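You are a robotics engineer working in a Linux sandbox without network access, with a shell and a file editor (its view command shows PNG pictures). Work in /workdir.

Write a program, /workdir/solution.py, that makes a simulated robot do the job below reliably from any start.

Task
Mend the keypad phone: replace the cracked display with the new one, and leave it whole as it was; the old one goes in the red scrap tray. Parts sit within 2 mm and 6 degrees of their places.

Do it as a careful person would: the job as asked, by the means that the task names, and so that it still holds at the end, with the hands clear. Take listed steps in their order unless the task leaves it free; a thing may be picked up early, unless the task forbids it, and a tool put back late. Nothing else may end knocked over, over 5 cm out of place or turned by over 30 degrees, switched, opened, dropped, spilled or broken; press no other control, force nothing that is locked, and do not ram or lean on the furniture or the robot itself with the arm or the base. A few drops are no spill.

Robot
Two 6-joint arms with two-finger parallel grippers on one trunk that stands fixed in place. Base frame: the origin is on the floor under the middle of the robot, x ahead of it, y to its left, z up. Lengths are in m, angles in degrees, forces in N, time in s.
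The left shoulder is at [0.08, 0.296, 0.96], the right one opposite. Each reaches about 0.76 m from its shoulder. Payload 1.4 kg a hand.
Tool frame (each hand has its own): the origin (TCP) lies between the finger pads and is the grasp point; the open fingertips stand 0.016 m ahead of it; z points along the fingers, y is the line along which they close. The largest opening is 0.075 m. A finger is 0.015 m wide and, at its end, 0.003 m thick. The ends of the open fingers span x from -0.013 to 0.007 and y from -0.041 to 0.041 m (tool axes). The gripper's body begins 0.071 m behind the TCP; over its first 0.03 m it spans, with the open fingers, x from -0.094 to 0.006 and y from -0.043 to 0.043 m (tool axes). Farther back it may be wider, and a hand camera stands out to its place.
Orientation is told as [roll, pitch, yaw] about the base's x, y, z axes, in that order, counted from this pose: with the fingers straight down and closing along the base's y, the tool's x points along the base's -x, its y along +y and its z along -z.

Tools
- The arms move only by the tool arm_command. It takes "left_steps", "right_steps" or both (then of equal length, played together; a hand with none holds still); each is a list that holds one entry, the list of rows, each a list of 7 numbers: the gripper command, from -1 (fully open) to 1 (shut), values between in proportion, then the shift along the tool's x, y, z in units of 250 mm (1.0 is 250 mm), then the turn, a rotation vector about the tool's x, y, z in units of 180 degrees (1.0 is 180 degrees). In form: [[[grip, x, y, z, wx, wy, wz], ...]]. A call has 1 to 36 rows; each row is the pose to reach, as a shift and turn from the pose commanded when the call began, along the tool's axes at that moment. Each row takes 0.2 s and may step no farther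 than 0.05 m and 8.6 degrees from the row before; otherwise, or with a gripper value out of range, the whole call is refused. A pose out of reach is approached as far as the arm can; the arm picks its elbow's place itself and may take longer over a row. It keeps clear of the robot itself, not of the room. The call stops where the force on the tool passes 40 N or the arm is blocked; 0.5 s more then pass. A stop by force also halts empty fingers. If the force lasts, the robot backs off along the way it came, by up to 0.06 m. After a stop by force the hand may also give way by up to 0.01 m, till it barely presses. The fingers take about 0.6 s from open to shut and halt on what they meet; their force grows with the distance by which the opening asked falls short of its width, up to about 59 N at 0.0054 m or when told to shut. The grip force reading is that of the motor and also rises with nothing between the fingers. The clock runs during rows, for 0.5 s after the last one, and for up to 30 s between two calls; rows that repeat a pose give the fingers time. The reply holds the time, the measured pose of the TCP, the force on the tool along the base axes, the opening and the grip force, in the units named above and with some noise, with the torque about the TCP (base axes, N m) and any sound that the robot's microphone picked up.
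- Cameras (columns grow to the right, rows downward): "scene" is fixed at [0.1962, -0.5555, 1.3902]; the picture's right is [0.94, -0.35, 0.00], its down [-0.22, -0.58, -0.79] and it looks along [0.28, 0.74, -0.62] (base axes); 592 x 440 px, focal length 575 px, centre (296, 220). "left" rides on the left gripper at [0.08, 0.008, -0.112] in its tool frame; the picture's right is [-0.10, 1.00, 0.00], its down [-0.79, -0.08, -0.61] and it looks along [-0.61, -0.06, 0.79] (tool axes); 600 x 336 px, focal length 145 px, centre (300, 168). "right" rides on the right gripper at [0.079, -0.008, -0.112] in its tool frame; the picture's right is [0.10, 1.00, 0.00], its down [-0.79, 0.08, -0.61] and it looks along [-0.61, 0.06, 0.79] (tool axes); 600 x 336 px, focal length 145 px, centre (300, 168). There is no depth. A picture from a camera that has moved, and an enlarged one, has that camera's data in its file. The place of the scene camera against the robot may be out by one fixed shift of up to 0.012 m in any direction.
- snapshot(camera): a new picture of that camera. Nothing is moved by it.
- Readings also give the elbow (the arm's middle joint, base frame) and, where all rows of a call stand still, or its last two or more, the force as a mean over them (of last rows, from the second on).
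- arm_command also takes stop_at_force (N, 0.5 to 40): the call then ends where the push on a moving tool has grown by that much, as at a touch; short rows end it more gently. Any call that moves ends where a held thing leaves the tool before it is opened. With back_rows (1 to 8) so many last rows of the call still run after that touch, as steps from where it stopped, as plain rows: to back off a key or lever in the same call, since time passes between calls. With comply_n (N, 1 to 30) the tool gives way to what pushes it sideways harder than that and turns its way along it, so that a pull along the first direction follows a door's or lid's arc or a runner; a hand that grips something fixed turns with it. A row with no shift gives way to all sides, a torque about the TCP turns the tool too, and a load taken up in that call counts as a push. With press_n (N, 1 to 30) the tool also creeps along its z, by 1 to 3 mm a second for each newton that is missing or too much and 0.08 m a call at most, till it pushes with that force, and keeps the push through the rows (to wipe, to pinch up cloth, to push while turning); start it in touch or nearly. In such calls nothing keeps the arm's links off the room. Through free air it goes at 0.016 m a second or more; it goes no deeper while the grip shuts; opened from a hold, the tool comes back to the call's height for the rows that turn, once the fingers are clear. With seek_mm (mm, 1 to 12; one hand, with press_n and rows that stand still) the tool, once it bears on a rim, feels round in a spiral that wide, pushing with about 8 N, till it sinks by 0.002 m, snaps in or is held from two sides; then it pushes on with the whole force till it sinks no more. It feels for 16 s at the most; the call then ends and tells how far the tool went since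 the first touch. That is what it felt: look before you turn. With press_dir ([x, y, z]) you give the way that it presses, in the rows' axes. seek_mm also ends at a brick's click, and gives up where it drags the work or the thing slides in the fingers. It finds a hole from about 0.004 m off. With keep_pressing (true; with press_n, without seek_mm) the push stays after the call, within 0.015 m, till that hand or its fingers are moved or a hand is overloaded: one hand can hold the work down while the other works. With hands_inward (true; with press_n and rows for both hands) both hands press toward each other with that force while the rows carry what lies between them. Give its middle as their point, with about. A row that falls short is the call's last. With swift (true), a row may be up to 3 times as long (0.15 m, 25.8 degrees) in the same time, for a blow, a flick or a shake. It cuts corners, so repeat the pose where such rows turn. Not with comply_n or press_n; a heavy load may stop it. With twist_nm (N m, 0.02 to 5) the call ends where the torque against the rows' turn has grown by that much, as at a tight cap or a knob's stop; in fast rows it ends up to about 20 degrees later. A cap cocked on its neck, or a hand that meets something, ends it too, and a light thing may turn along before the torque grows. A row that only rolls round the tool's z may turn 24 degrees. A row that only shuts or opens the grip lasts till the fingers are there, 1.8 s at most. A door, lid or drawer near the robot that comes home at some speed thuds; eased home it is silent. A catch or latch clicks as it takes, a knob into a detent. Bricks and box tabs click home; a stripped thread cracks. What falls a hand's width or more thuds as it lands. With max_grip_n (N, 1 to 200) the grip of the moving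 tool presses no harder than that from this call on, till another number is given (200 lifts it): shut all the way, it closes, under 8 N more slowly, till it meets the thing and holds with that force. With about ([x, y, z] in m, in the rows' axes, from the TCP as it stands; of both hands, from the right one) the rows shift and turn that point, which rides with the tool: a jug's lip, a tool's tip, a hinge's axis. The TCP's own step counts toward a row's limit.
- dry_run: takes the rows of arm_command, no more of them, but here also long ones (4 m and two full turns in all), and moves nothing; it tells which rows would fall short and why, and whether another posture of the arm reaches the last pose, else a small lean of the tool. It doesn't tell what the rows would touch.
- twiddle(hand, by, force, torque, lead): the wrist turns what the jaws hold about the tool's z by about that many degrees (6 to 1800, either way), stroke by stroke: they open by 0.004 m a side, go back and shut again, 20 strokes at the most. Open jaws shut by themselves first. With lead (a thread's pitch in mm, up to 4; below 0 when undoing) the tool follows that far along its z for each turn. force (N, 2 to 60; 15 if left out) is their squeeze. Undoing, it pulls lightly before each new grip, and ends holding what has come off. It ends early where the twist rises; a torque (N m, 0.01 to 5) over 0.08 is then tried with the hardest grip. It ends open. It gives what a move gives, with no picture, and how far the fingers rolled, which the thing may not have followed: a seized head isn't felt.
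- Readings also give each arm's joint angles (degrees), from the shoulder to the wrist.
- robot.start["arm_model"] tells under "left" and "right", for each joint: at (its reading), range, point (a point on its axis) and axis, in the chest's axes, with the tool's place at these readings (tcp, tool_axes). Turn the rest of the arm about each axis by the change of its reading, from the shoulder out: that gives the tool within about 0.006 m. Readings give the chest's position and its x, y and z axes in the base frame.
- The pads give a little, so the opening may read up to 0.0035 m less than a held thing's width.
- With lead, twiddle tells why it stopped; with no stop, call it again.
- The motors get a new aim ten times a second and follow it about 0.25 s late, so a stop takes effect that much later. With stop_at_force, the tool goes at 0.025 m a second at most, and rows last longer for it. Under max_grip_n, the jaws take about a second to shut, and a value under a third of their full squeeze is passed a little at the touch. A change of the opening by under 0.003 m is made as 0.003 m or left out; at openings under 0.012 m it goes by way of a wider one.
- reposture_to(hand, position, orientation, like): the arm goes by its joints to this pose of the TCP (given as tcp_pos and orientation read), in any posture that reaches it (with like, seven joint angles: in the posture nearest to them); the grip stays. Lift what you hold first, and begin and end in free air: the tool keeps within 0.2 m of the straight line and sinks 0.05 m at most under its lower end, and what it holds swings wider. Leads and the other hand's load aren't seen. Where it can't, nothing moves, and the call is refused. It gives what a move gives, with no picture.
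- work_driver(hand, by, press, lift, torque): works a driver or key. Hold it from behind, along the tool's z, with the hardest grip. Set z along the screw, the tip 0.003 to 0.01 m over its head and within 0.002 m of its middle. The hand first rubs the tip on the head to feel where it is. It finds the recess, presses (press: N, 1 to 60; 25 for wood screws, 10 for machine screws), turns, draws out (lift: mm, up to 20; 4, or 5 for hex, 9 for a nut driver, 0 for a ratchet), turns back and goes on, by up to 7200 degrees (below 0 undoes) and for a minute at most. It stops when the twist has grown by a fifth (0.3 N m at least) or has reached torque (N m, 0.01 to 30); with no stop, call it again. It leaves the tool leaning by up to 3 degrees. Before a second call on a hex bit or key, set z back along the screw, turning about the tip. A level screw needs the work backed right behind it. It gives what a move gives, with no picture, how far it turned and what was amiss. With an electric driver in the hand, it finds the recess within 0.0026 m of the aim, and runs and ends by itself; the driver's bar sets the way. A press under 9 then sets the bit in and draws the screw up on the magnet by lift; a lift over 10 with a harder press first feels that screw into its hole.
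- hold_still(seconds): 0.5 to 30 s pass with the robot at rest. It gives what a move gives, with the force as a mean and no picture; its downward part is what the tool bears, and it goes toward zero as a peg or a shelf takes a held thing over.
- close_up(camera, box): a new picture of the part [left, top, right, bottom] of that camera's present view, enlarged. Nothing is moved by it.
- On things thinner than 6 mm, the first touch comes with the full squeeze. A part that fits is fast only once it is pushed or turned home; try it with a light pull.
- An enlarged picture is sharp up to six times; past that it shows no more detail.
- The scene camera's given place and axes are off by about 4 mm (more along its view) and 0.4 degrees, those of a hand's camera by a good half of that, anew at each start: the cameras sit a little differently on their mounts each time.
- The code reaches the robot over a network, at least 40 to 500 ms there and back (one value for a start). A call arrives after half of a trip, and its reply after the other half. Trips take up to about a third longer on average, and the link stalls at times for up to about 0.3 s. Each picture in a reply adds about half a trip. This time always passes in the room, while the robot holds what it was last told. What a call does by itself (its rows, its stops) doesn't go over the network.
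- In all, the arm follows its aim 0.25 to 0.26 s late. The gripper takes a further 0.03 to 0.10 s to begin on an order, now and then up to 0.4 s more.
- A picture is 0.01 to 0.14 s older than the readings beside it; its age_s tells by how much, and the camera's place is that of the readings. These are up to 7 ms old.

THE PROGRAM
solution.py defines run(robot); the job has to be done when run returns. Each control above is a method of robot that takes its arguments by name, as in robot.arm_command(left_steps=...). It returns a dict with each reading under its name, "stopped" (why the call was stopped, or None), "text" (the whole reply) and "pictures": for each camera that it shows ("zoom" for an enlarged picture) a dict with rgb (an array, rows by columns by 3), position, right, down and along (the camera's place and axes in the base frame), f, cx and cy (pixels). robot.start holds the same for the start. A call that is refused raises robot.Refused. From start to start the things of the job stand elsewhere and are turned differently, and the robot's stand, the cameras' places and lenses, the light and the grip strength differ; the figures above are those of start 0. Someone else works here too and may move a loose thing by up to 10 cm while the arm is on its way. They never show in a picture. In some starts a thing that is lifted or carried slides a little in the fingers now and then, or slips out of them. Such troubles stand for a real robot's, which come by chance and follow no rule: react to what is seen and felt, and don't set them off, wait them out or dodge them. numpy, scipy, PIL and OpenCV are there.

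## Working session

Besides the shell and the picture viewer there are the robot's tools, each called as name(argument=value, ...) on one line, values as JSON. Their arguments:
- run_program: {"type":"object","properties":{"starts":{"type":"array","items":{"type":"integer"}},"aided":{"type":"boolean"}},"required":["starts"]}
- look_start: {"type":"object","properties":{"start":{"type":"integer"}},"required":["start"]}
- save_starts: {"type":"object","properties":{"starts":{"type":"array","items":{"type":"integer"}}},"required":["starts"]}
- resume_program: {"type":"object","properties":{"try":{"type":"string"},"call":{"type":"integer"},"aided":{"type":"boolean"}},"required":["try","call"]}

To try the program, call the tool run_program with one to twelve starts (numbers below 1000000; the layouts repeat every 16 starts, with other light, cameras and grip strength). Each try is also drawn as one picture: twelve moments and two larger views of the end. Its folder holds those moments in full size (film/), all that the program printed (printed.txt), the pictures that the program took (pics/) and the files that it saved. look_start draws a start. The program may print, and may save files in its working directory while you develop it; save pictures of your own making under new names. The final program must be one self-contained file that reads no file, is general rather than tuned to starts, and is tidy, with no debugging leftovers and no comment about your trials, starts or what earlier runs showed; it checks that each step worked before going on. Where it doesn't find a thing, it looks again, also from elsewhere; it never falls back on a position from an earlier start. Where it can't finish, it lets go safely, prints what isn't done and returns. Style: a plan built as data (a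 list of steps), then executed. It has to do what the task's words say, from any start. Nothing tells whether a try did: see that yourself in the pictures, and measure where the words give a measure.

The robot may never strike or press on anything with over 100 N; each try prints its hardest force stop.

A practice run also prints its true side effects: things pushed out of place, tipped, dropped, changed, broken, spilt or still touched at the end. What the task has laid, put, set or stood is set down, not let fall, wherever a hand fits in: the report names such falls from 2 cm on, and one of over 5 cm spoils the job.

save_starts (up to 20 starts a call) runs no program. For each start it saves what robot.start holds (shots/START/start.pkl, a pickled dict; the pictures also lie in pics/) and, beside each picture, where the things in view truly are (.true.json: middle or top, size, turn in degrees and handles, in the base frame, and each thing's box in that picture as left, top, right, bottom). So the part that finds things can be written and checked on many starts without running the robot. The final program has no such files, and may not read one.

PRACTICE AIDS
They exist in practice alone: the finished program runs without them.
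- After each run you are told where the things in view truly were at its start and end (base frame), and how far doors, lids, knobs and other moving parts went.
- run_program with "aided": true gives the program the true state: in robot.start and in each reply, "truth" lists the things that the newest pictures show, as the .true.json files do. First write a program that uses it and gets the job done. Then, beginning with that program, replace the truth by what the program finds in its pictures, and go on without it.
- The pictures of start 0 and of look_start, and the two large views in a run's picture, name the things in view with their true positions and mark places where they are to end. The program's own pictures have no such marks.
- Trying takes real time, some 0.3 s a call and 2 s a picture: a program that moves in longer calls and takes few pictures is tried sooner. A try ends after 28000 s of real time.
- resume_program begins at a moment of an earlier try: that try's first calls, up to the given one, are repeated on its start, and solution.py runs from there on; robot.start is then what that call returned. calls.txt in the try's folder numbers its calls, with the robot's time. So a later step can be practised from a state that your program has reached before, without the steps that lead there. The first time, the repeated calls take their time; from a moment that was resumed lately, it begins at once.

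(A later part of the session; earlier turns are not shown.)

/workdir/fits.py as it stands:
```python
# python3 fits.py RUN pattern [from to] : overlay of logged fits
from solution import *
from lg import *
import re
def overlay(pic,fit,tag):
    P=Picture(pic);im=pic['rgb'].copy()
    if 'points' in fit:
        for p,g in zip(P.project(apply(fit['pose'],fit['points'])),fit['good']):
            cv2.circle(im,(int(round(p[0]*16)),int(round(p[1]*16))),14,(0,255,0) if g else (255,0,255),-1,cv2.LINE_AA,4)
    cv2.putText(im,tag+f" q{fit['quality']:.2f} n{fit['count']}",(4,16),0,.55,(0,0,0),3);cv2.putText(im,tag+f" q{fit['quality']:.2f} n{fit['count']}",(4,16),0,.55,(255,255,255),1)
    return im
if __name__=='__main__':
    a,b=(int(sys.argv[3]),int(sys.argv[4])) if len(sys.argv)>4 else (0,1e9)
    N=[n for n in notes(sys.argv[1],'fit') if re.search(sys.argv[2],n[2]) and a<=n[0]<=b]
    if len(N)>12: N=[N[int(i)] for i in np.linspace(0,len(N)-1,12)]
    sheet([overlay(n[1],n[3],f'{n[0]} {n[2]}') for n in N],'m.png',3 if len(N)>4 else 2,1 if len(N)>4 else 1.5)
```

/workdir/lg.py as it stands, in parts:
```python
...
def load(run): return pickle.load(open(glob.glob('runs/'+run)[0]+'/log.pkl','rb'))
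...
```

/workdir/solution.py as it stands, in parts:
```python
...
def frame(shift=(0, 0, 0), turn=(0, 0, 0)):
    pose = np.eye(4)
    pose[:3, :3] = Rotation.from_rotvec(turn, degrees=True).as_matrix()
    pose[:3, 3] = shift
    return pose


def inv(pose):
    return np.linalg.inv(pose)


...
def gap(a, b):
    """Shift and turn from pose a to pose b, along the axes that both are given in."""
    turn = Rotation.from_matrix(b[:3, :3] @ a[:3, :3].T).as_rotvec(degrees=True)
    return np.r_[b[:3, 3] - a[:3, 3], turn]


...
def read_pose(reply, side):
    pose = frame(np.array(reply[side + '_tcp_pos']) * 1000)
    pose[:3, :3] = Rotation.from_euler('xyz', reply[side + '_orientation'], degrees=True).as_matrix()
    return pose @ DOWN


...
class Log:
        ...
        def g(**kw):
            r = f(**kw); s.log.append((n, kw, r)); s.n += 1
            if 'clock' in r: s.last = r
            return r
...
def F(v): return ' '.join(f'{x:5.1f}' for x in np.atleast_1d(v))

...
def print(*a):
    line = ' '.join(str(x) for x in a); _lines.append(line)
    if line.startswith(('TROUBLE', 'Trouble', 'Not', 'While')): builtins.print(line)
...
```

View /workdir/m.png

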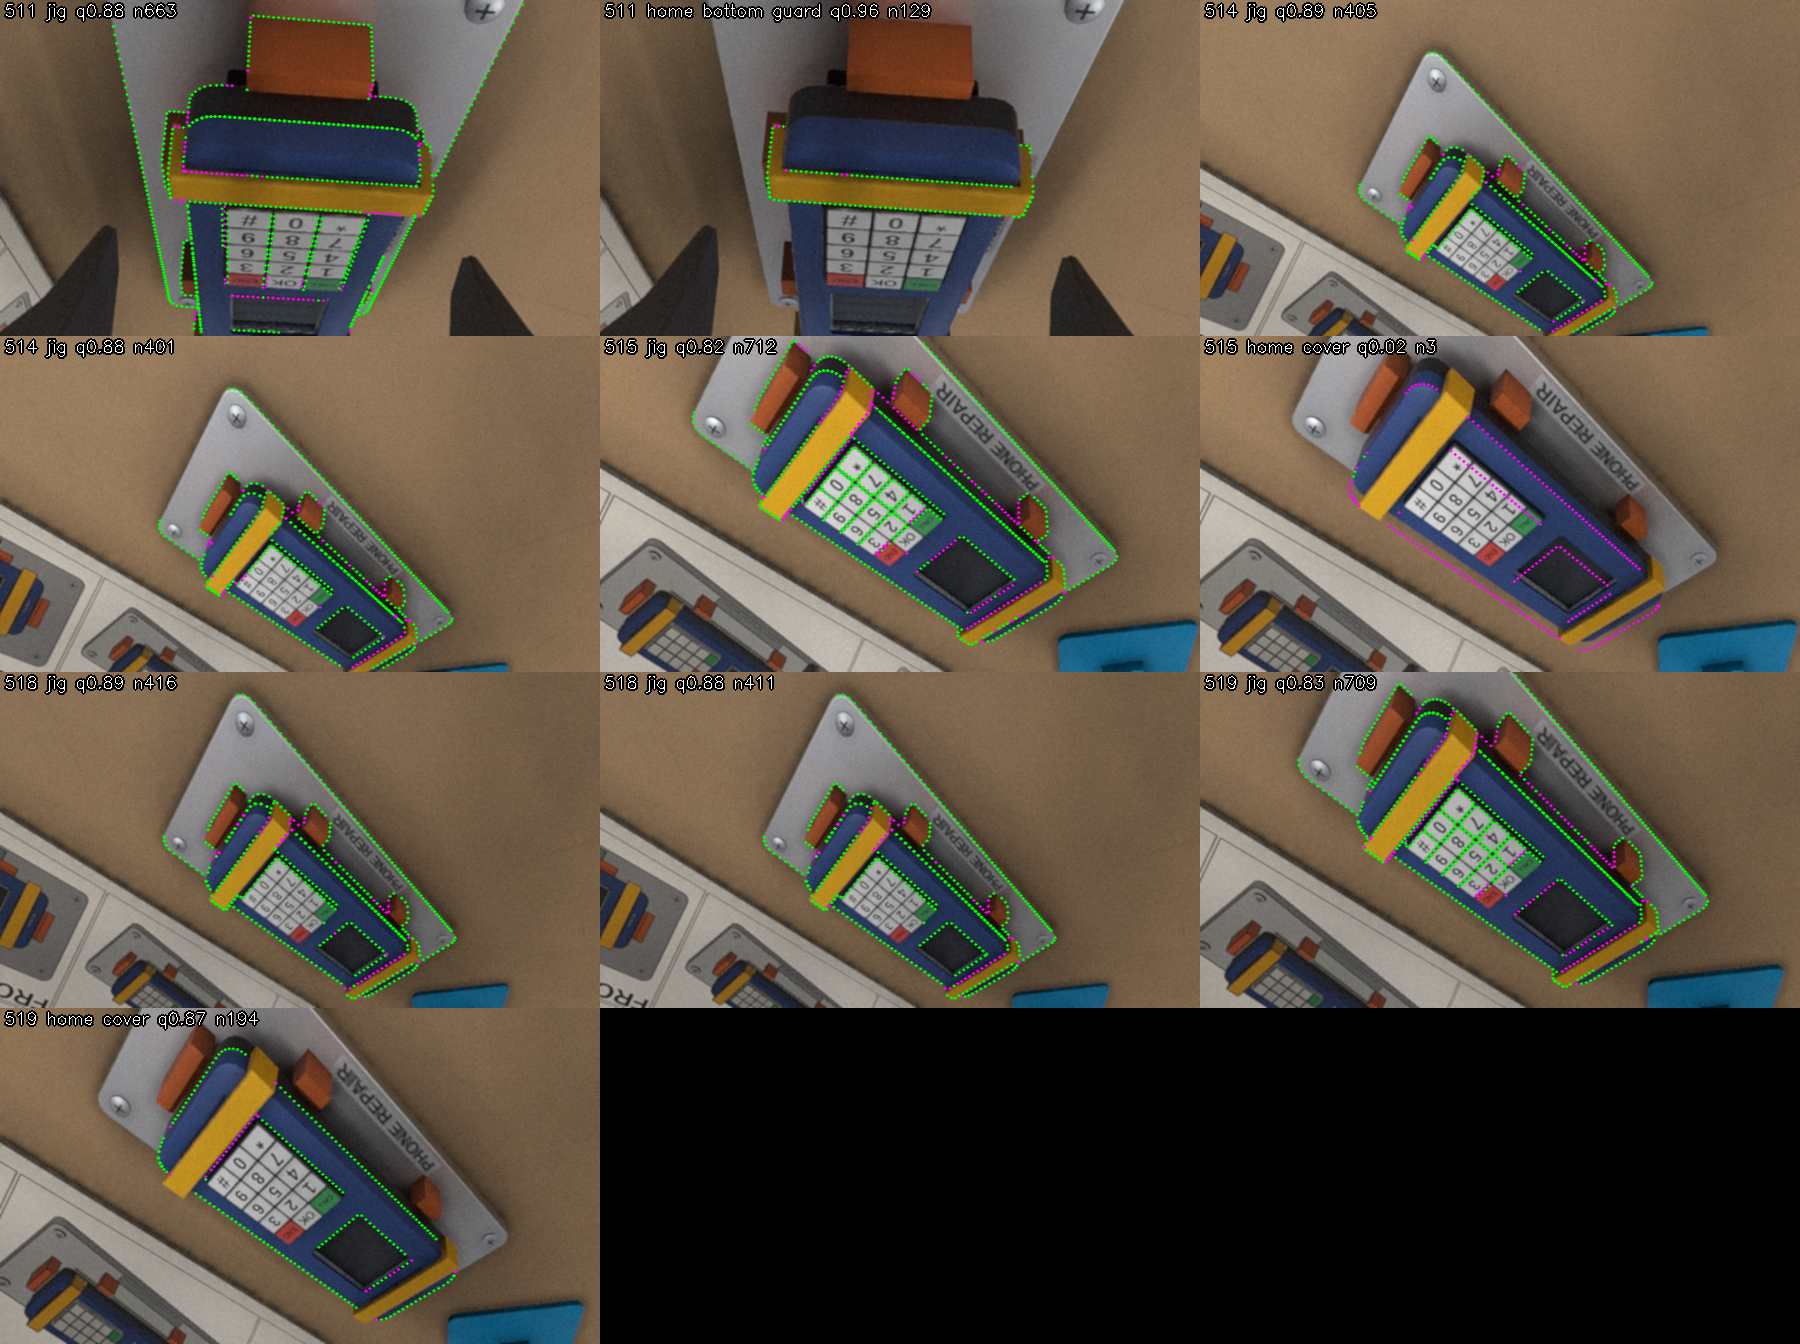

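```bash
cd /workdir && python3 fits.py 067_start189 "held|loose" 60 82; cat > t30.py <<'E'
from solution import *
from builtins import print
import pickle, glob
D=[]
for f in sorted(glob.glob('runs/067*/log.pkl'))+sorted(glob.glob('runs/063*/log.pkl')):
    st,log=pickle.load(open(f,'rb'));i=0;last=st
    def cam(d):
        p=frame(np.array(d['position'])*1000);p[:3,:3]=Rotation.from_matrix(np.array([d['right'],d['down'],d['along']]).T).as_matrix();return p
    eye={s:inv(read_pose(st,s))@cam(st['pictures'][s]) for s in('left','right')}
    for n,kw,r in log:
        if n=='note': continue
        i+=1
        if 'clock' in r and 'left_tcp_pos' in r: last=r
        if n=='close_up':
            s=kw['camera'];g=gap(read_pose(last,s),cam(r['pictures']['zoom'])@inv(eye[s]));D.append(g)
            if np.abs(g[:3]).max()>1.5: print(f[5:18],i,s,F(g))
D=np.abs(np.array(D));print(len(D),np.percentile(D,[50,90,99,99.9],axis=0))
print(r.keys(), [x for x in log if x[0]=='close_up'][0][2].keys())
E
python3 t30.py
```

```text
067_start160/ 18 left   0.1  -2.5  -0.3  -0.2  -0.2  -0.1
067_start160/ 19 left   0.1  -2.5  -0.3  -0.2  -0.2  -0.1
067_start160/ 30 left   1.1  -1.7  -0.5  -0.1  -0.1   0.1
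067_start160/ 35 left   0.7  -1.6  -0.1  -0.1   0.0  -0.0
067_start160/ 40 left   1.0  -1.5  -0.2  -0.1  -0.0   0.0
067_start160/ 41 left   1.0  -1.5  -0.1  -0.1  -0.0   0.0
067_start160/ 43 left   0.6  -1.5  -0.4  -0.0   0.0   0.1
067_start160/ 50 left   1.0  -1.7  -0.3  -0.1  -0.1   0.0
067_start160/ 67 left  -1.5  -1.5  -0.4  -0.0   0.1   0.1
067_start160/ 70 left  -1.5  -1.1  -0.5  -0.0   0.0   0.0
067_start160/ 152 left  -1.9  -0.8   0.2   0.0   0.2  -0.0
067_start160/ 155 left   0.5  -1.8  -0.2  -0.1   0.1   0.0
067_start160/ 157 left   0.7  -1.8   0.1  -0.0  -0.0  -0.0
067_start160/ 190 right  -1.6   0.3  -0.5  -0.1   0.0   0.2
067_start160/ 232 left  -0.8  -1.7   0.0  -0.0  -0.1  -0.1
067_start160/ 327 left  -1.8  -0.7  -0.2   0.1   0.1   0.0
067_start160/ 329 left  -1.2  -1.6  -0.2  -0.0   0.1   0.0
067_start160/ 332 left  -1.1  -1.6  -0.3  -0.1   0.0   0.0
067_start160/ 343 left   0.8  -1.7  -0.2  -0.1   0.1   0.0
067_start160/ 361 left   1.0  -1.6  -0.0  -0.1  -0.1   0.0
067_start160/ 363 left   0.9  -2.1  -0.1   0.0  -0.1  -0.0
067_start160/ 372 left   1.0  -1.6  -0.2  -0.1   0.0   0.1
067_start160/ 375 left   0.5  -3.5  -0.6  -0.1   0.0  -0.1
067_start160/ 401 left  -1.9  -0.7  -1.8  -0.0   0.1   0.1
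067_start161/ 64 left   1.5  -0.8   0.2   0.0   0.0  -0.0
067_start161/ 85 left   1.6  -0.9   0.1  -0.0  -0.0  -0.0
067_start161/ 86 left   1.6  -1.0   0.1  -0.0  -0.0  -0.0
067_start161/ 88 left   1.6  -1.1   0.6   0.0   0.0  -0.0
067_start161/ 121 left   1.7  -0.7   0.4  -0.0  -0.0  -0.0
067_start161/ 131 left   1.5  -0.9   0.0   0.0   0.1  -0.0
067_start161/ 140 left   1.8  -0.7   0.1  -0.0  -0.0   0.1
067_start161/ 160 left   1.1  -2.2   0.4   0.0   0.1   0.1
067_start161/ 167 left   1.3  -2.0  -0.1   0.1   0.1   0.0
067_start161/ 238 left   1.5  -1.1   0.2  -0.1   0.0   0.1
067_start161/ 275 left   1.8  -0.9   0.1  -0.1   0.0   0.0
067_start161/ 302 left   1.9  -1.4   0.8  -0.1  -0.0   0.0
067_start161/ 306 left   1.6  -0.9  -0.0   0.0   0.1   0.1
067_start161/ 337 left   1.7  -0.5   0.3  -0.0   0.1   0.1
067_start161/ 357 left   1.9  -0.6   0.7  -0.0   0.0   0.0
067_start161/ 412 left   1.6  -0.1   0.5  -0.1  -0.2   0.0
067_start170/ 30 left   0.3  -1.6  -0.4   0.0  -0.0   0.0
067_start170/ 32 left   0.6  -1.6   0.1   0.0  -0.1  -0.0
067_start170/ 60 left   0.4  -1.5   0.2  -0.0  -0.1  -0.0
067_start170/ 64 left  -1.7  -0.1  -0.0  -0.1  -0.0   0.0
067_start170/ 66 left  -1.9   0.1  -0.1  -0.1  -0.0   0.0
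067_start170/ 69 left  -1.8  -0.2  -0.1  -0.1  -0.1  -0.0
067_start170/ 76 left  -1.7  -0.4   0.1   0.0  -0.1  -0.0
067_start170/ 86 left  -1.7  -0.2  -0.1  -0.0  -0.1   0.0
067_start170/ 91 left  -1.5  -0.4   0.3  -0.1  -0.1  -0.1
067_start170/ 92 left  -1.5  -0.4   0.3  -0.1  -0.2  -0.1
067_start170/ 94 left  -1.9  -0.4  -0.3  -0.1  -0.0  -0.1
067_start170/ 101 left  -1.5  -0.4  -0.2  -0.1  -0.1   0.0
067_start170/ 106 left  -1.8  -0.5  -0.2  -0.1  -0.0  -0.1
067_start170/ 112 left  -1.7  -0.5  -0.2  -0.0  -0.1  -0.0
067_start170/ 116 left  -1.7  -0.2   0.1  -0.0  -0.0  -0.0
067_start170/ 121 left  -1.6   0.1  -0.3  -0.1  -0.0  -0.1
067_start170/ 122 left  -1.6   0.1  -0.3  -0.1  -0.0  -0.1
067_start170/ 124 left  -1.7  -0.8   1.0  -0.0  -0.1  -0.1
067_start170/ 131 left  -1.8  -0.3  -0.2  -0.1  -0.1  -0.1
067_start170/ 134 left  -1.6  -0.2  -0.1  -0.0  -0.1  -0.0
067_start170/ 136 left  -2.0  -0.2  -0.4   0.0   0.0   0.0
067_start170/ 145 left  -1.5  -0.1  -0.2  -0.1  -0.2   0.0
067_start170/ 150 left  -1.7  -0.4  -0.1  -0.1  -0.1  -0.0
067_start170/ 151 left  -1.7  -0.4  -0.1  -0.1  -0.1  -0.0
067_start170/ 153 left  -1.6  -0.1  -0.1  -0.0  -0.1  -0.0
067_start170/ 160 left  -1.8  -0.3   0.2  -0.1  -0.1   0.0
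067_start170/ 164 left   0.7  -1.6   0.0  -0.0  -0.1  -0.0
067_start170/ 169 left   0.3  -1.5   0.1  -0.0   0.0  -0.0
067_start170/ 174 left   0.3  -1.7  -0.1   0.0  -0.1  -0.0
067_start170/ 175 left   0.2  -1.6  -0.2   0.0  -0.0   0.0
067_start170/ 195 left   0.4  -1.7  -0.1   0.0  -0.0   0.0
067_start170/ 200 left   0.1  -1.5  -0.0  -0.0  -0.1  -0.1
067_start170/ 201 left   0.1  -1.5  -0.0  -0.0  -0.0  -0.1
067_start170/ 271 left  -0.1  -1.6  -0.1   0.0  -0.1  -0.0
067_start170/ 282 left   0.4  -1.8   0.0   0.0  -0.1   0.0
067_start170/ 286 left   0.4  -1.8   0.2  -0.0  -0.1  -0.0
067_start170/ 290 left   0.5  -1.8   0.1   0.0  -0.1  -0.0
067_start170/ 297 left   0.3  -1.8  -0.1   0.1   0.0  -0.0
067_start170/ 302 left   0.1  -1.6  -0.1   0.0  -0.1  -0.0
067_start170/ 304 left   0.8  -1.6  -0.0   0.0  -0.1   0.0
067_start170/ 306 left   0.4  -1.6  -0.2   0.0  -0.1  -0.0
067_start170/ 308 left   0.7  -1.5   0.1   0.0  -0.1  -0.0
067_start170/ 311 left   0.2  -1.6  -0.3   0.0  -0.0  -0.1
067_start170/ 314 left   0.5  -1.7  -0.1   0.1  -0.1  -0.0
067_start170/ 321 left   0.4  -1.5   0.2  -0.0  -0.0   0.0
067_start170/ 331 left   0.4  -1.6   0.1   0.0  -0.1  -0.0
067_start170/ 339 left   0.6  -1.6   0.2  -0.0  -0.0  -0.0
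067_start170/ 341 left   0.7  -1.5   0.2   0.0  -0.0  -0.0
067_start170/ 352 left   0.3  -2.1  -0.3   0.0  -0.1  -0.1
067_start170/ 356 left   0.0  -1.8  -0.5   0.0  -0.1  -0.0
067_start170/ 361 left  -1.7  -0.5  -0.0  -0.0  -0.1  -0.1
067_start170/ 363 left  -2.1  -0.2  -0.1  -0.0  -0.1  -0.0
067_start170/ 366 left  -1.5  -0.4  -0.3  -0.0  -0.1  -0.0
067_start170/ 371 left  -1.6  -0.4  -0.0  -0.0  -0.1  -0.0
067_start170/ 373 left  -1.9  -1.0   0.3  -0.1  -0.1  -0.1
067_start170/ 375 left  -2.0  -0.2  -0.3  -0.1  -0.1  -0.0
067_start170/ 377 left  -1.7  -0.2  -0.1  -0.1  -0.1   0.0
067_start170/ 379 left  -1.8  -0.2   0.1  -0.0  -0.2  -0.1
067_start170/ 390 left   0.6  -1.7   0.1   0.0  -0.0  -0.0
067_start170/ 393 left   0.5  -1.6   0.0   0.0  -0.1  -0.0
067_start170/ 404 left   0.3  -1.6  -0.2   0.0  -0.0  -0.1
067_start170/ 406 left   0.5  -1.6  -0.0   0.0  -0.1  -0.0
067_start170/ 409 left   0.7  -2.1   0.1  -0.1  -0.1  -0.1
067_start170/ 417 left   0.4  -1.6  -0.5   0.1   0.1  -0.0
067_start170/ 425 left   0.3  -1.8   0.0   0.1  -0.1   0.0
067_start170/ 430 left   0.3  -1.8  -0.1   0.1  -0.1  -0.1
067_start170/ 432 left   0.5  -1.7  -0.2  -0.0  -0.0  -0.0
067_start170/ 445 left   0.4  -1.5  -0.0  -0.0  -0.1  -0.1
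067_start170/ 447 left   0.6  -1.6  -0.3   0.0  -0.1   0.0
067_start170/ 459 left  -1.8  -0.5  -0.4  -0.0  -0.1  -0.0
067_start170/ 461 left  -1.7  -0.0  -0.1  -0.0  -0.1  -0.1
067_start170/ 464 left  -1.9  -0.2  -0.3  -0.0  -0.1  -0.0
067_start170/ 468 left  -1.6  -0.4  -0.2  -0.0  -0.1   0.0
067_start170/ 473 left  -1.8  -0.2  -0.4  -0.1  -0.0  -0.1
067_start170/ 477 left  -1.7  -0.2  -0.1  -0.1  -0.0  -0.0
067_start170/ 479 left  -1.8  -0.3  -0.1  -0.1  -0.1  -0.1
067_start170/ 481 left  -1.7  -0.3   0.1  -0.1  -0.1  -0.0
067_start170/ 485 left  -1.8  -0.4  -0.1  -0.1  -0.1   0.0
067_start175/ 150 left  -0.7   1.5   0.3   0.1   0.1   0.0
067_start175/ 211 left  -0.4   1.7   0.4   0.0   0.0   0.0
067_start175/ 221 left  -0.9   1.9   0.1   0.2   0.2   0.1
067_start175/ 227 left  -1.2   1.5   0.2   0.1   0.1   0.0
067_start175/ 261 left  -1.2   1.6  -0.6   0.1   0.2  -0.0
067_start180/ 17 left  -1.5  -0.7   0.5   0.0   0.1   0.0
067_start180/ 18 left  -1.7  -1.1   0.1  -0.0   0.1  -0.0
067_start180/ 19 left  -1.7  -1.1   0.0  -0.0   0.1  -0.0
067_start180/ 21 left  -1.0  -0.6   1.7  -0.1   0.0   0.0
067_start180/ 35 left  -0.3   1.5   0.2   0.0   0.0   0.0
067_start180/ 40 left  -0.3   1.8   0.2   0.0  -0.0   0.1
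067_start180/ 41 left  -0.3   1.8   0.3   0.0  -0.0   0.1
067_start180/ 66 left  -1.7  -0.7   0.5   0.0   0.2  -0.1
067_start180/ 67 left  -1.7  -0.8   0.6   0.0   0.2  -0.1
067_start180/ 69 left  -1.7  -0.4   0.5   0.0   0.2  -0.1
067_start180/ 76 left  -1.7  -0.1   0.1   0.0   0.2  -0.0
067_start180/ 79 left   0.3   2.7  -0.0   0.1  -0.0   0.2
067_start180/ 87 left  -0.6   1.6   0.1   0.1   0.0   0.0
067_start180/ 101 left  -0.4   1.7   0.2   0.1   0.0   0.1
067_start180/ 104 left   0.1   1.5  -0.6   0.0   0.0   0.1
067_start180/ 106 left  -0.5   1.8  -0.2   0.1   0.0   0.1
067_start180/ 117 left  -0.3   2.2  -0.4  -0.0   0.0   0.1
067_start180/ 124 left  -0.5   1.6  -0.4   0.1   0.0   0.0
067_start180/ 137 left  -0.6   1.5  -0.1   0.1   0.0   0.0
067_start180/ 138 left  -0.6   1.5  -0.2   0.1   0.1   0.0
067_start180/ 152 left  -0.5   1.6   0.0   0.1  -0.0   0.0
067_start180/ 179 left   0.1   2.0  -0.0   0.0  -0.0   0.1
067_start180/ 181 left  -1.8   1.6  -1.2   0.2   0.2   0.1
067_start180/ 209 left  -0.8   1.7   0.0   0.1   0.0   0.0
067_start180/ 212 left  -0.6   1.5   0.1   0.1  -0.0   0.0
067_start180/ 230 left  -0.6   1.7  -0.3   0.0   0.0   0.1
067_start180/ 304 left   0.1   2.0  -0.0  -0.0  -0.0   0.2
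067_start180/ 312 left  -0.7   1.6   0.2   0.1   0.0   0.0
067_start180/ 314 left  -0.6   1.5   0.2   0.1   0.0   0.1
067_start180/ 363 left  -0.7   1.5   0.1   0.1   0.0   0.1
067_start180/ 368 left  -0.4   1.7  -0.0   0.1  -0.0   0.1
067_start180/ 376 left  -0.5   1.6  -0.4   0.0  -0.0   0.1
067_start180/ 378 left  -0.5   1.7  -0.1   0.0   0.1   0.1
067_start180/ 381 left  -0.3   1.6  -0.4   0.1   0.0   0.0
067_start180/ 385 left  -0.7   1.6  -0.4   0.1   0.0   0.0
067_start180/ 392 left  -0.6   1.6  -0.1   0.1   0.0   0.0
067_start180/ 396 left  -0.7   1.6  -0.2   0.1   0.0   0.1
067_start180/ 399 left  -0.6   1.7  -0.2   0.1   0.1   0.0
067_start180/ 411 left  -0.5   1.7  -0.2   0.1   0.0   0.0
067_start180/ 421 left  -0.7   1.9   0.0   0.0   0.1   0.1
067_start180/ 423 left  -0.4   2.0  -0.0   0.1   0.0   0.1
067_start180/ 431 left  -0.8   1.5  -0.1   0.1   0.1   0.1
067_start180/ 433 left  -0.3   1.6   0.3   0.0  -0.1   0.0
067_start180/ 437 left  -0.7   1.8  -0.1   0.0   0.0   0.1
067_start180/ 439 left  -0.7   1.5  -0.1   0.1   0.0   0.0
067_start180/ 455 left  -0.6   1.6  -0.1   0.0   0.0  -0.0
067_start180/ 464 left  -0.4   1.7   0.0  -0.0   0.0   0.1
067_start180/ 466 left  -0.4   1.5  -0.1   0.1  -0.0   0.0
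067_start180/ 468 left  -0.6   1.6   0.3   0.1  -0.0   0.0
067_start180/ 515 right   0.8  -0.1   2.7   0.1  -0.4  -0.0
067_start181/ 7 left   1.5  -2.5   0.1  -0.2  -0.2  -0.1
067_start181/ 18 left  -0.7  -1.6   0.6  -0.1  -0.0  -0.1
067_start181/ 19 left  -0.7  -1.7   0.6  -0.1  -0.0  -0.1
067_start181/ 30 left  -0.9  -1.7   0.1  -0.2   0.1  -0.0
067_start181/ 53 left  -1.1  -1.8  -0.1  -0.1   0.1   0.0
067_start181/ 148 left  -0.9  -1.6   0.3  -0.0   0.1  -0.0
067_start181/ 150 left  -0.5  -1.6   0.2  -0.1   0.1  -0.0
067_start181/ 153 left  -1.0  -1.7   0.0  -0.1   0.1   0.0
067_start181/ 157 left  -0.5  -1.5   0.3  -0.0   0.1   0.0
067_start181/ 160 left  -0.7  -1.5   0.2  -0.1   0.1   0.0
067_start181/ 161 left  -0.7  -1.5   0.2  -0.1   0.1   0.0
067_start181/ 163 left  -1.2  -1.7  -0.0  -0.0   0.2  -0.0
067_start181/ 170 left  -0.8  -1.8   0.1  -0.1   0.1  -0.1
067_start181/ 209 left  -1.0  -1.7   0.2  -0.1   0.1  -0.0
067_start181/ 212 left  -0.6  -1.9   0.2  -0.1   0.1  -0.0
067_start181/ 219 left  -0.4  -2.0   0.4  -0.2  -0.0   0.0
067_start181/ 221 left  -0.7  -1.6   0.4  -0.1   0.1  -0.0
067_start181/ 225 left  -0.7  -2.0   0.7  -0.1  -0.0  -0.1
067_start181/ 227 left  -1.0  -1.8   0.3  -0.1   0.1  -0.0
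067_start181/ 229 left  -0.8  -2.0   0.4  -0.1   0.1   0.0
067_start181/ 244 left  -0.8  -1.7   0.5  -0.1   0.0   0.0
067_start181/ 248 left  -0.6  -2.3   1.1  -0.2   0.1  -0.0
067_start181/ 252 left  -0.7  -1.6   0.2  -0.1   0.1   0.0
067_start181/ 254 left  -0.5  -1.9   0.2  -0.1   0.1  -0.0
067_start181/ 257 left  -1.0  -1.7   0.2  -0.1   0.2  -0.1
067_start181/ 262 left  -1.0  -1.6   0.2  -0.0   0.1   0.0
067_start181/ 264 left  -0.8  -2.0   0.8  -0.1   0.0   0.0
067_start181/ 266 left  -0.7  -1.8   0.3  -0.1   0.1  -0.1
067_start181/ 270 left  -1.0  -2.1   0.3  -0.0   0.2  -0.1
067_start181/ 273 left  -1.3  -1.7  -0.0  -0.1   0.1  -0.0
067_start181/ 278 left  -0.6  -1.8   0.1  -0.1   0.1  -0.0
067_start181/ 280 left  -0.7  -1.9   0.0  -0.1   0.1  -0.0
067_start181/ 283 left  -1.0  -1.7   0.1  -0.1   0.1   0.0
067_start181/ 287 left  -0.7  -2.0   0.5  -0.1   0.0  -0.0
067_start181/ 397 left  -1.3  -2.7  -0.3  -0.1   0.2  -0.1
067_start181/ 402 left  -0.9  -1.9   0.1  -0.1   0.1  -0.0
067_start181/ 407 left  -0.8  -1.6   0.5  -0.1   0.1  -0.0
067_start181/ 409 left  -0.7  -1.9   0.1  -0.1   0.0  -0.0
067_start181/ 411 left  -0.8  -1.8   0.2  -0.0   0.1  -0.1
067_start181/ 413 left  -0.8  -1.9   0.5  -0.1   0.0  -0.1
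067_start181/ 418 left  -0.5  -1.6  -0.0  -0.1   0.0   0.0
067_start181/ 422 left  -0.8  -1.7   0.1  -0.1   0.1   0.0
067_start184/ 18 left   0.2  -1.6  -0.6  -0.1  -0.2  -0.0
067_start184/ 19 left   0.2  -1.7  -0.6  -0.1  -0.2  -0.0
067_start184/ 168 left   1.6  -0.3   0.8  -0.1  -0.2   0.1
067_start184/ 171 left   1.0  -1.6   0.1  -0.2   0.0   0.0
067_start184/ 244 left   2.1  -0.1   1.3  -0.1  -0.4   0.1
067_start184/ 437 left   1.5  -0.0  -0.1  -0.1  -0.0   0.0
067_start185/ 17 left  -2.0   0.9  -0.0   0.1   0.1  -0.0
067_start185/ 18 left  -1.9   0.9  -0.3   0.1   0.1  -0.1
067_start185/ 19 left  -1.9   0.9  -0.3   0.1   0.1  -0.1
067_start185/ 21 left  -1.5   0.9  -0.0   0.1   0.0  -0.0
067_start185/ 32 left  -1.2   1.6   0.2   0.1  -0.1   0.1
067_start185/ 35 left  -1.3   1.5   0.3   0.1  -0.1   0.0
067_start185/ 44 left  -0.8   1.8   0.3   0.1  -0.1   0.1
067_start185/ 45 left  -0.7   2.0   0.3   0.1  -0.1   0.1
067_start185/ 47 left  -1.5   1.6   0.2   0.1  -0.0   0.1
067_start185/ 54 left  -1.5   1.9   0.2   0.1  -0.1   0.1
067_start185/ 93 left  -1.2   1.5  -0.5   0.1  -0.0   0.0
067_start185/ 95 left  -1.6   1.6   0.0   0.1  -0.1   0.1
067_start185/ 98 left  -1.2   1.6   0.0   0.1  -0.1   0.0
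067_start185/ 107 left  -1.2   1.7   0.1   0.1   0.0   0.1
067_start185/ 108 left  -1.1   2.2  -0.2   0.2   0.1   0.2
067_start185/ 110 left  -1.0   1.6   0.0   0.1  -0.0   0.1
067_start185/ 122 left  -1.4   1.5  -0.4   0.2  -0.0   0.1
067_start185/ 130 left  -1.3   1.6   0.1   0.1  -0.0   0.0
067_start185/ 131 left  -1.3   1.6   0.2   0.1  -0.0   0.0
067_start185/ 148 left  -0.9   1.7  -0.1   0.1  -0.0   0.0
067_start185/ 154 left  -1.0   1.6  -0.2   0.2  -0.0   0.1
067_start185/ 232 left  -1.5   1.6  -0.7   0.2   0.0  -0.0
067_start185/ 236 left  -1.3   1.7  -0.2   0.1  -0.1   0.0
067_start185/ 240 left  -1.2   1.6  -0.1   0.1  -0.0   0.0
067_start185/ 246 left  -1.0   1.6  -0.1   0.1  -0.0   0.0
067_start185/ 258 left  -1.1   1.5  -0.1   0.1  -0.1   0.1
067_start185/ 262 left  -1.1   1.5   0.1   0.1  -0.0   0.1
067_start185/ 264 left  -1.1   1.6   0.1   0.1  -0.0   0.0
067_start185/ 277 left  -1.2   1.5   0.1   0.1  -0.1   0.1
067_start185/ 280 left  -1.0   1.6   0.2   0.1  -0.0   0.1
067_start185/ 287 left  -1.2   1.5   0.3   0.1  -0.1   0.1
067_start185/ 298 left  -1.1   1.5  -0.0   0.1  -0.1   0.1
067_start185/ 301 left  -1.6   1.3   0.1   0.1  -0.0   0.1
< truncated lines 255-479 >
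...t   0.8  -1.7   0.3  -0.1  -0.0   0.0
063_start166/ 72 left   0.3  -1.7   0.1   0.0   0.1  -0.0
063_start166/ 78 left  -1.6  -0.2   0.2   0.1  -0.0  -0.1
063_start166/ 89 left  -1.5  -0.3   0.3   0.0   0.0  -0.0
063_start166/ 92 left  -1.6   0.0   0.4   0.1   0.1  -0.1
063_start166/ 99 left  -1.7  -0.2  -0.0   0.0  -0.1  -0.1
063_start166/ 111 left  -1.5  -0.3   0.0   0.1  -0.0   0.0
063_start166/ 120 left  -1.7  -0.5   0.4   0.1  -0.0  -0.0
063_start166/ 121 left  -1.7  -0.5   0.4   0.1  -0.0  -0.0
063_start166/ 123 left  -1.7  -0.1   0.2   0.1   0.0   0.0
063_start166/ 138 left  -1.6  -0.2   0.0   0.1   0.0  -0.1
063_start166/ 150 left  -1.6   0.0   0.2   0.1  -0.0  -0.0
063_start166/ 151 left  -1.6   0.0   0.2   0.1  -0.0  -0.0
063_start166/ 153 left  -1.7   0.2  -0.1   0.1  -0.0  -0.1
063_start166/ 168 left  -1.5  -0.0   0.8   0.1  -0.1  -0.1
063_start166/ 172 left  -1.6  -0.4   0.3   0.1  -0.1  -0.0
063_start166/ 181 left  -1.7  -0.6   0.4   0.1   0.0  -0.1
063_start166/ 182 left  -1.7  -0.4   0.3   0.1   0.0  -0.1
063_start166/ 184 left  -1.6  -0.4   0.1   0.1   0.0  -0.1
063_start166/ 191 left  -1.8  -0.3   0.4   0.0  -0.0  -0.0
063_start166/ 194 left   0.4  -1.6   0.3  -0.0   0.1   0.0
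063_start166/ 202 left   0.3  -1.6   0.0  -0.0   0.1  -0.0
063_start166/ 213 left   1.5  -1.2   0.3  -0.3  -0.0   0.0
063_start166/ 265 left  -1.6   0.4  -0.1   0.1   0.0   0.0
063_start166/ 283 left  -1.6  -0.2   0.1   0.1  -0.0  -0.0
063_start166/ 289 left  -1.5  -0.3   0.2   0.0  -0.0  -0.0
063_start166/ 316 left  -1.6  -0.2   0.5   0.1   0.0  -0.1
063_start166/ 318 left  -1.8  -0.4   0.5   0.0  -0.0   0.0
063_start166/ 320 left  -1.6  -0.1   0.3   0.1  -0.0  -0.0
063_start166/ 323 left  -1.7  -0.4  -0.0   0.1  -0.0   0.0
063_start166/ 327 left  -1.6  -0.4   0.1   0.1  -0.0  -0.0
063_start166/ 333 left  -1.5  -0.6  -0.2   0.1  -0.1  -0.1
063_start166/ 336 left  -1.6  -0.5   0.1   0.1  -0.0  -0.0
063_start166/ 347 left  -1.7  -0.3   0.3   0.0   0.1  -0.0
063_start166/ 349 left  -1.7  -0.5   0.4   0.1  -0.0  -0.0
063_start166/ 352 left  -1.9  -0.4  -0.5   0.1   0.1  -0.0
063_start166/ 356 left  -1.5  -0.3   0.3   0.1   0.0  -0.1
063_start166/ 360 left  -1.6  -0.2   0.5   0.0  -0.0  -0.1
063_start166/ 368 left  -1.5   0.2   0.3   0.1  -0.1  -0.0
063_start166/ 373 left  -1.7  -0.2   0.2   0.1   0.0   0.0
063_start166/ 383 left  -1.5  -0.2   0.4   0.0  -0.1  -0.1
063_start166/ 398 left  -1.6  -0.1   0.4   0.0  -0.1  -0.0
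063_start166/ 400 left  -1.5  -0.2   0.3   0.1   0.0  -0.0
063_start166/ 412 left   0.2  -1.7   0.2  -0.0   0.1  -0.1
063_start166/ 414 left   0.4  -1.8  -0.1  -0.0   0.0  -0.1
063_start166/ 421 left   0.4  -1.7   0.5  -0.0   0.1  -0.0
063_start166/ 436 left   0.3  -1.8   0.0  -0.1   0.1   0.0
063_start166/ 438 left   0.1  -1.5  -0.2  -0.1   0.2  -0.1
063_start166/ 448 left   0.1  -1.8   0.1  -0.0   0.1   0.0
063_start166/ 455 left   0.7  -1.8   0.3  -0.1   0.0  -0.0
063_start166/ 460 left  -1.6   0.2   0.3   0.1   0.0  -0.0
063_start166/ 462 left  -1.6   0.0   0.2   0.1  -0.0  -0.0
063_start166/ 473 left  -1.9  -0.1   0.1   0.1   0.0  -0.0
063_start166/ 480 left  -1.8  -0.1   0.4   0.1  -0.1  -0.0
063_start166/ 495 left  -1.6  -0.2  -0.0   0.1  -0.1  -0.0
063_start167/ 32 left  -1.6  -1.3   0.3  -0.1   0.1   0.0
063_start167/ 45 left  -1.4  -1.6   0.2   0.0   0.1   0.0
063_start167/ 46 left  -1.3  -1.9  -0.0  -0.0   0.0   0.0
063_start167/ 142 left  -1.6  -1.3   0.1   0.0   0.1  -0.0
063_start167/ 149 left  -1.5  -0.9   0.2   0.1   0.2   0.1
063_start167/ 152 left  -1.6  -1.0  -0.3   0.1   0.2  -0.0
063_start167/ 249 left  -1.5  -1.3  -0.1  -0.1   0.1   0.1
063_start167/ 279 left  -1.6  -1.7   0.0  -0.0   0.1  -0.0
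063_start167/ 298 left  -1.0  -1.5  -0.1  -0.0   0.0   0.1
063_start167/ 360 left  -1.5  -1.2  -0.2  -0.1   0.1   0.0
063_start167/ 364 left  -1.5  -1.0  -0.0  -0.0   0.1   0.1
063_start167/ 392 left  -2.5  -2.1  -0.3   0.1   0.2  -0.1
063_start168/ 38 left   0.7   1.5   0.1   0.1   0.0   0.1
063_start168/ 58 left   0.4   1.5  -0.2   0.1   0.1  -0.0
063_start168/ 82 left   0.8   1.5  -0.1   0.0   0.0   0.1
063_start168/ 91 left   0.2   1.6  -0.1   0.0   0.1   0.0
063_start168/ 153 left   0.6   1.6   0.2   0.0   0.0   0.0
063_start168/ 155 left   0.5   1.7  -0.1   0.0   0.1   0.0
063_start168/ 314 left   0.2   1.5   0.2   0.0   0.1   0.1
063_start168/ 334 left   0.5   1.6  -0.1   0.1   0.1   0.1
063_start168/ 350 left   0.5   1.6  -0.2   0.1   0.1   0.0
063_start168/ 370 left   0.5   1.6   0.0   0.0   0.1   0.1
063_start168/ 394 left   0.2   1.5  -0.2   0.1   0.1   0.0
063_start168/ 410 left   0.4   1.6  -0.1   0.0   0.1   0.1
063_start168/ 465 left   0.6   1.6   0.0   0.1   0.1   0.1
063_start168/ 491 left   0.2   1.5  -0.0   0.1   0.1   0.0
063_start168/ 506 left   0.5   1.6  -0.2   0.1   0.0   0.1
063_start168/ 508 left   0.5   1.6  -0.3   0.1   0.1   0.0
063_start168/ 510 left   0.4   1.7  -0.2   0.1   0.1  -0.0
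063_start168/ 516 left   0.2   1.6  -0.0   0.1   0.1  -0.0
063_start168/ 523 left   0.2   1.5  -0.2   0.1   0.1  -0.0
063_start169/ 6 left  -1.4  -1.1  -3.1   0.5   0.3  -0.2
063_start169/ 7 left  -1.4  -1.2  -3.5   0.4   0.4  -0.2
063_start169/ 30 left  -0.2  -2.0   0.7  -0.1  -0.1   0.0
063_start169/ 83 left  -0.2  -1.6   0.5  -0.0  -0.2  -0.0
063_start169/ 84 left  -0.2  -1.6   0.5  -0.0  -0.2  -0.0
063_start169/ 94 left   0.7  -0.3   2.1  -0.1  -0.3   0.1
063_start169/ 145 left  -0.5   1.1  -1.9   0.1   0.3   0.2
063_start169/ 160 left   2.2  -1.0   1.0  -0.2  -0.3   0.2
063_start169/ 161 left   2.3  -1.0   0.9  -0.2  -0.3   0.2
063_start169/ 162 left   2.3  -1.0   0.9  -0.2  -0.3   0.2
063_start169/ 174 left  -1.0   1.5  -2.0   0.1   0.5   0.2
063_start169/ 175 left  -1.0   1.5  -2.0   0.1   0.5   0.2
063_start169/ 176 left  -1.0   1.6  -2.0   0.1   0.5   0.2
063_start169/ 177 left  -1.0   1.6  -2.1   0.1   0.5   0.3
063_start169/ 178 left  -1.1   1.6  -2.1   0.1   0.5   0.3
063_start169/ 179 left  -1.1   1.6  -2.2   0.1   0.5   0.3
063_start169/ 180 left  -1.1   1.6  -2.2   0.1   0.5   0.3
063_start169/ 192 left  -1.4  -1.6   1.2  -0.1  -0.1  -0.1
063_start169/ 193 left  -1.9  -1.6   1.6  -0.1  -0.1  -0.2
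063_start169/ 194 left  -2.3  -1.8   1.7  -0.1  -0.2  -0.3
063_start169/ 195 left  -2.3  -1.8   1.8  -0.1  -0.2  -0.3
063_start169/ 196 left  -2.3  -1.8   1.8  -0.1  -0.2  -0.3
063_start169/ 208 left   1.3   0.0   3.1  -0.1  -0.5   0.3
063_start169/ 209 left   1.3   0.0   3.1  -0.1  -0.5   0.3
063_start169/ 210 left   1.3   0.0   3.2  -0.1  -0.5   0.3
063_start169/ 211 left   1.3   0.1   3.3  -0.1  -0.6   0.3
063_start169/ 212 left   1.3   0.1   3.3  -0.1  -0.6   0.3
063_start169/ 213 left   1.3   0.1   3.3  -0.1  -0.6   0.3
063_start169/ 214 left   1.4   0.1   3.3  -0.1  -0.6   0.3
063_start169/ 227 left   1.7  -1.7   0.3  -0.2  -0.2   0.0
063_start169/ 228 left   1.7  -1.7   0.3  -0.2  -0.2   0.0
063_start169/ 229 left   1.8  -1.7   0.3  -0.2  -0.2   0.0
063_start169/ 230 left   1.8  -1.7   0.3  -0.2  -0.2   0.0
063_start169/ 231 left   1.8  -1.7   0.3  -0.2  -0.2   0.0
063_start169/ 244 left  -1.1   1.5  -2.1   0.1   0.4   0.3
063_start169/ 245 left  -1.1   1.5  -2.2   0.1   0.4   0.3
063_start169/ 246 left  -1.1   1.5  -2.2   0.1   0.4   0.3
063_start169/ 247 left  -1.1   1.6  -2.3   0.1   0.4   0.3
063_start169/ 248 left  -1.0   1.6  -2.3   0.1   0.4   0.3
063_start169/ 249 left  -1.0   1.6  -2.3   0.1   0.4   0.3
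063_start169/ 250 left  -1.0   1.6  -2.4   0.1   0.4   0.3
063_start169/ 263 left  -1.1  -1.5   2.1   0.0  -0.3  -0.2
063_start169/ 264 left  -1.0  -1.5   2.1   0.0  -0.3  -0.2
063_start169/ 265 left  -1.0  -1.5   2.1   0.0  -0.3  -0.2
063_start169/ 266 left  -1.0  -1.5   2.1   0.0  -0.3  -0.2
063_start169/ 267 left  -1.0  -1.5   2.2   0.0  -0.3  -0.2
063_start169/ 279 left   1.1  -0.5   2.3  -0.2  -0.4   0.2
063_start169/ 280 left   1.7  -0.3   3.7  -0.2  -0.6   0.3
063_start169/ 281 left   1.6  -0.3   3.7  -0.2  -0.6   0.3
063_start169/ 282 left   1.6  -0.3   3.9  -0.2  -0.6   0.3
063_start169/ 283 left   1.6  -0.2   3.9  -0.2  -0.6   0.3
063_start169/ 284 left   1.6  -0.2   3.9  -0.2  -0.7   0.3
063_start169/ 285 left   1.6  -0.2   3.9  -0.3  -0.7   0.3
063_start169/ 286 left   1.6  -0.2   3.9  -0.3  -0.7   0.3
063_start169/ 299 left   1.4  -2.5   0.4  -0.1  -0.2  -0.2
063_start169/ 300 left   1.4  -2.5   0.4  -0.1  -0.2  -0.2
063_start169/ 301 left   1.4  -2.6   0.4  -0.1  -0.2  -0.2
063_start169/ 302 left   1.5  -2.6   0.4  -0.1  -0.2  -0.2
063_start169/ 303 left   1.5  -2.6   0.4  -0.1  -0.2  -0.2
063_start169/ 316 left  -1.1   1.3  -2.0   0.0   0.5   0.3
063_start169/ 317 left  -1.1   1.3  -2.0   0.0   0.5   0.3
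063_start169/ 318 left  -1.1   1.3  -2.0   0.0   0.5   0.3
063_start169/ 319 left  -1.1   1.3  -2.0   0.0   0.5   0.3
063_start169/ 320 left  -1.1   1.3  -2.1   0.0   0.5   0.3
063_start169/ 321 left  -1.2   1.3  -2.1   0.0   0.5   0.3
063_start169/ 322 left  -1.2   1.3  -2.1   0.0   0.5   0.3
063_start169/ 334 left  -0.5  -1.7   1.4  -0.0  -0.2  -0.2
063_start169/ 335 left  -0.5  -1.9   2.0  -0.1  -0.2  -0.2
063_start169/ 336 left  -0.5  -1.9   2.0  -0.1  -0.2  -0.2
063_start169/ 337 left  -0.5  -1.9   1.9  -0.1  -0.3  -0.2
063_start169/ 338 left  -0.5  -1.9   1.9  -0.1  -0.3  -0.2
063_start169/ 339 left  -0.5  -1.9   1.9  -0.1  -0.3  -0.2
063_start169/ 351 left   1.1  -0.1   2.8  -0.1  -0.5   0.2
063_start169/ 352 left   1.2  -0.1   2.8  -0.1  -0.5   0.2
063_start169/ 353 left   1.2  -0.1   2.8  -0.2  -0.5   0.2
063_start169/ 354 left   1.2  -0.1   3.0  -0.2  -0.5   0.2
063_start169/ 355 left   1.2  -0.1   3.0  -0.2  -0.5   0.2
063_start169/ 356 left   1.2  -0.1   3.1  -0.2  -0.5   0.2
063_start169/ 357 left   1.2  -0.1   3.1  -0.2  -0.5   0.2
063_start169/ 370 left   1.9  -2.9  -0.1  -0.0  -0.2  -0.0
063_start169/ 371 left   1.9  -2.9  -0.1  -0.0  -0.2  -0.0
063_start169/ 372 left   2.0  -2.9  -0.1  -0.0  -0.2  -0.0
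063_start169/ 373 left   2.0  -2.9  -0.1  -0.1  -0.2  -0.0
063_start169/ 374 left   2.0  -3.0  -0.1  -0.1  -0.2  -0.0
063_start169/ 386 left  -0.9   1.3  -2.5   0.2   0.5   0.2
063_start169/ 387 left  -0.6   1.9  -3.8   0.2   0.5   0.3
063_start169/ 388 left  -0.6   1.9  -3.8   0.2   0.5   0.3
063_start169/ 389 left  -0.7   1.9  -3.8   0.2   0.5   0.3
063_start169/ 390 left  -0.7   1.9  -3.9   0.2   0.5   0.3
063_start169/ 391 left  -0.7   2.0  -4.0   0.2   0.5   0.3
063_start169/ 392 left  -0.7   2.0  -4.0   0.2   0.5   0.3
063_start169/ 393 left  -0.7   2.0  -4.0   0.2   0.5   0.3
063_start169/ 405 left  -1.6  -1.0   0.9  -0.0   0.0  -0.1
063_start169/ 406 left  -1.6  -1.0   0.9  -0.0  -0.0  -0.1
063_start169/ 407 left  -1.6  -1.1   0.9  -0.0  -0.0  -0.1
063_start169/ 408 left  -1.6  -1.1   0.9  -0.0  -0.0  -0.1
063_start169/ 409 left  -1.6  -1.1   1.0  -0.0  -0.0  -0.1
063_start169/ 410 left  -1.8  -1.1   1.2  -0.1  -0.0  -0.2
063_start169/ 422 left   0.8  -0.0   2.4  -0.1  -0.4   0.2
063_start169/ 423 left   0.8   0.4   3.6  -0.1  -0.5   0.3
063_start169/ 424 left   0.8   0.4   3.7  -0.1  -0.5   0.3
063_start169/ 425 left   0.7   0.4   3.7  -0.1  -0.5   0.3
063_start169/ 426 left   0.7   0.4   3.7  -0.1  -0.5   0.3
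063_start169/ 427 left   0.7   0.4   3.7  -0.1  -0.5   0.3
063_start169/ 428 left   0.7   0.4   3.7  -0.1  -0.5   0.3
063_start169/ 429 left   0.7   0.4   3.8  -0.1  -0.5   0.3
063_start169/ 442 left   1.9  -0.9   0.3  -0.1  -0.2   0.1
063_start169/ 443 left   1.9  -0.9   0.3  -0.1  -0.2   0.1
063_start169/ 444 left   2.0  -0.9   0.3  -0.1  -0.2   0.0
063_start169/ 445 left   2.0  -0.9   0.3  -0.1  -0.2   0.1
063_start169/ 446 left   2.0  -0.9   0.3  -0.1  -0.2   0.1
063_start169/ 458 left  -0.7   1.3  -2.6   0.1   0.4   0.2
063_start169/ 459 left  -0.8   1.3  -2.6   0.1   0.4   0.2
063_start169/ 460 left  -0.8   1.3  -2.7   0.1   0.4   0.2
063_start169/ 461 left  -0.8   1.3  -2.7   0.1   0.4   0.2
063_start169/ 462 left  -0.8   1.3  -2.8   0.1   0.4   0.2
063_start169/ 463 left  -0.8   1.3  -2.8   0.1   0.4   0.2
063_start169/ 464 left  -0.8   1.3  -2.8   0.1   0.4   0.2
063_start169/ 476 left  -1.1  -1.6   1.1  -0.1  -0.1  -0.2
063_start169/ 477 left  -1.1  -1.6   1.2  -0.1  -0.1  -0.2
063_start169/ 478 left  -1.1  -1.6   1.2  -0.1  -0.1  -0.2
063_start169/ 479 left  -1.1  -1.7   1.2  -0.1  -0.1  -0.2
063_start169/ 480 left  -1.1  -1.7   1.3  -0.1  -0.1  -0.2
063_start169/ 481 left  -1.1  -1.7   1.3  -0.1  -0.1  -0.2
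063_start169/ 482 left  -1.1  -1.7   1.3  -0.1  -0.1  -0.2
063_start169/ 494 left   0.8  -0.1   2.9  -0.2  -0.4   0.2
063_start169/ 495 left   0.7  -0.1   3.0  -0.2  -0.3   0.2
063_start169/ 496 left   0.7  -0.1   3.0  -0.2  -0.3   0.2
063_start169/ 497 left   0.7  -0.1   3.1  -0.2  -0.3   0.2
063_start169/ 498 left   0.7  -0.1   3.1  -0.2  -0.4   0.2
063_start169/ 499 left   0.8  -0.1   3.1  -0.2  -0.4   0.2
063_start169/ 500 left   0.8  -0.1   3.2  -0.2  -0.4   0.2
063_start169/ 513 left   1.7  -2.5   0.5  -0.1  -0.3  -0.2
063_start171/ 60 right  -1.2  -2.2  -1.3  -0.2   0.4  -0.1
063_start171/ 295 left  -1.5   0.6   0.2   0.0  -0.1  -0.0
063_start171/ 344 left  -1.6   0.6   0.5  -0.1  -0.1   0.0
063_start171/ 357 left  -2.0   1.6  -3.1   0.2   0.3   0.0
063_start171/ 392 left  -1.5   1.1   0.3  -0.1  -0.1   0.0
063_start172/ 180 left  -0.7   1.6   0.7  -0.2  -0.0   0.1
063_start172/ 290 left   1.0   1.7  -0.2   0.0   0.1   0.0
063_start172/ 350 left  -0.1   0.6  -2.0   0.0   0.3  -0.1
063_start172/ 376 left   0.8   1.9  -0.3  -0.0   0.0   0.1
063_start172/ 493 left   1.0   1.6  -0.2  -0.0   0.1   0.0
063_start173/ 42 left   0.2   1.7  -0.2  -0.0   0.1   0.0
063_start173/ 46 left  -0.3   1.6  -0.4   0.0   0.1   0.0
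063_start173/ 53 left  -0.4   1.9  -0.4   0.1   0.2   0.0
063_start173/ 54 left  -0.3   1.9  -0.2   0.1   0.2   0.0
063_start173/ 173 right   0.2   0.6   2.0   0.2  -0.1  -0.0
063_start173/ 267 left  -0.4   1.6   0.2  -0.1   0.1   0.0
063_start174/ 70 left  -1.9   0.4  -0.5  -0.1  -0.0  -0.1
063_start174/ 107 left  -1.7   0.6   0.1  -0.1  -0.0   0.0
063_start174/ 176 left  -0.9   1.6  -0.3  -0.1   0.0   0.2
063_start174/ 226 left  -1.8   0.6   0.0   0.1   0.0   0.0
063_start174/ 228 left  -1.5   1.0  -0.2  -0.0   0.0  -0.0
063_start174/ 238 left  -1.5   0.9  -0.4  -0.1  -0.0  -0.0
063_start174/ 262 left  -1.8   1.0   0.1   0.0   0.0  -0.0
063_start174/ 310 left  -1.4   1.6   0.1  -0.1  -0.0   0.2
063_start174/ 325 left  -1.5   0.4  -0.1  -0.0   0.0   0.0
063_start174/ 343 left  -1.6   0.6  -0.1  -0.0   0.0  -0.0
063_start174/ 362 left  -1.5   0.6  -0.4  -0.0  -0.0  -0.0
063_start174/ 364 left  -0.8   0.4  -2.3  -0.0  -0.1  -0.0
063_start174/ 380 left  -1.5   0.7  -0.1  -0.0   0.0   0.0
063_start174/ 397 left  -1.6   0.7  -0.4  -0.0   0.1   0.0
063_start174/ 444 left  -2.0   0.2  -0.4  -0.0   0.1  -0.1
3889 [[0.64 0.72 0.21 0.05 0.06 0.04]
 [1.4  1.5  0.57 0.12 0.14 0.1 ]
 [2.08 2.01 2.98 0.21 0.49 0.27]
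 [2.47 2.92 3.89 0.29 0.64 0.33]]Traceback (most recent call last):
  File "/workdir/t30.py", line 18, in <module>
    print(r.keys(), [x for x in log if x[0]=='close_up'][0][2].keys())
          ^^^^^^
AttributeError: 'NoneType' object has no attribute 'keys'
```

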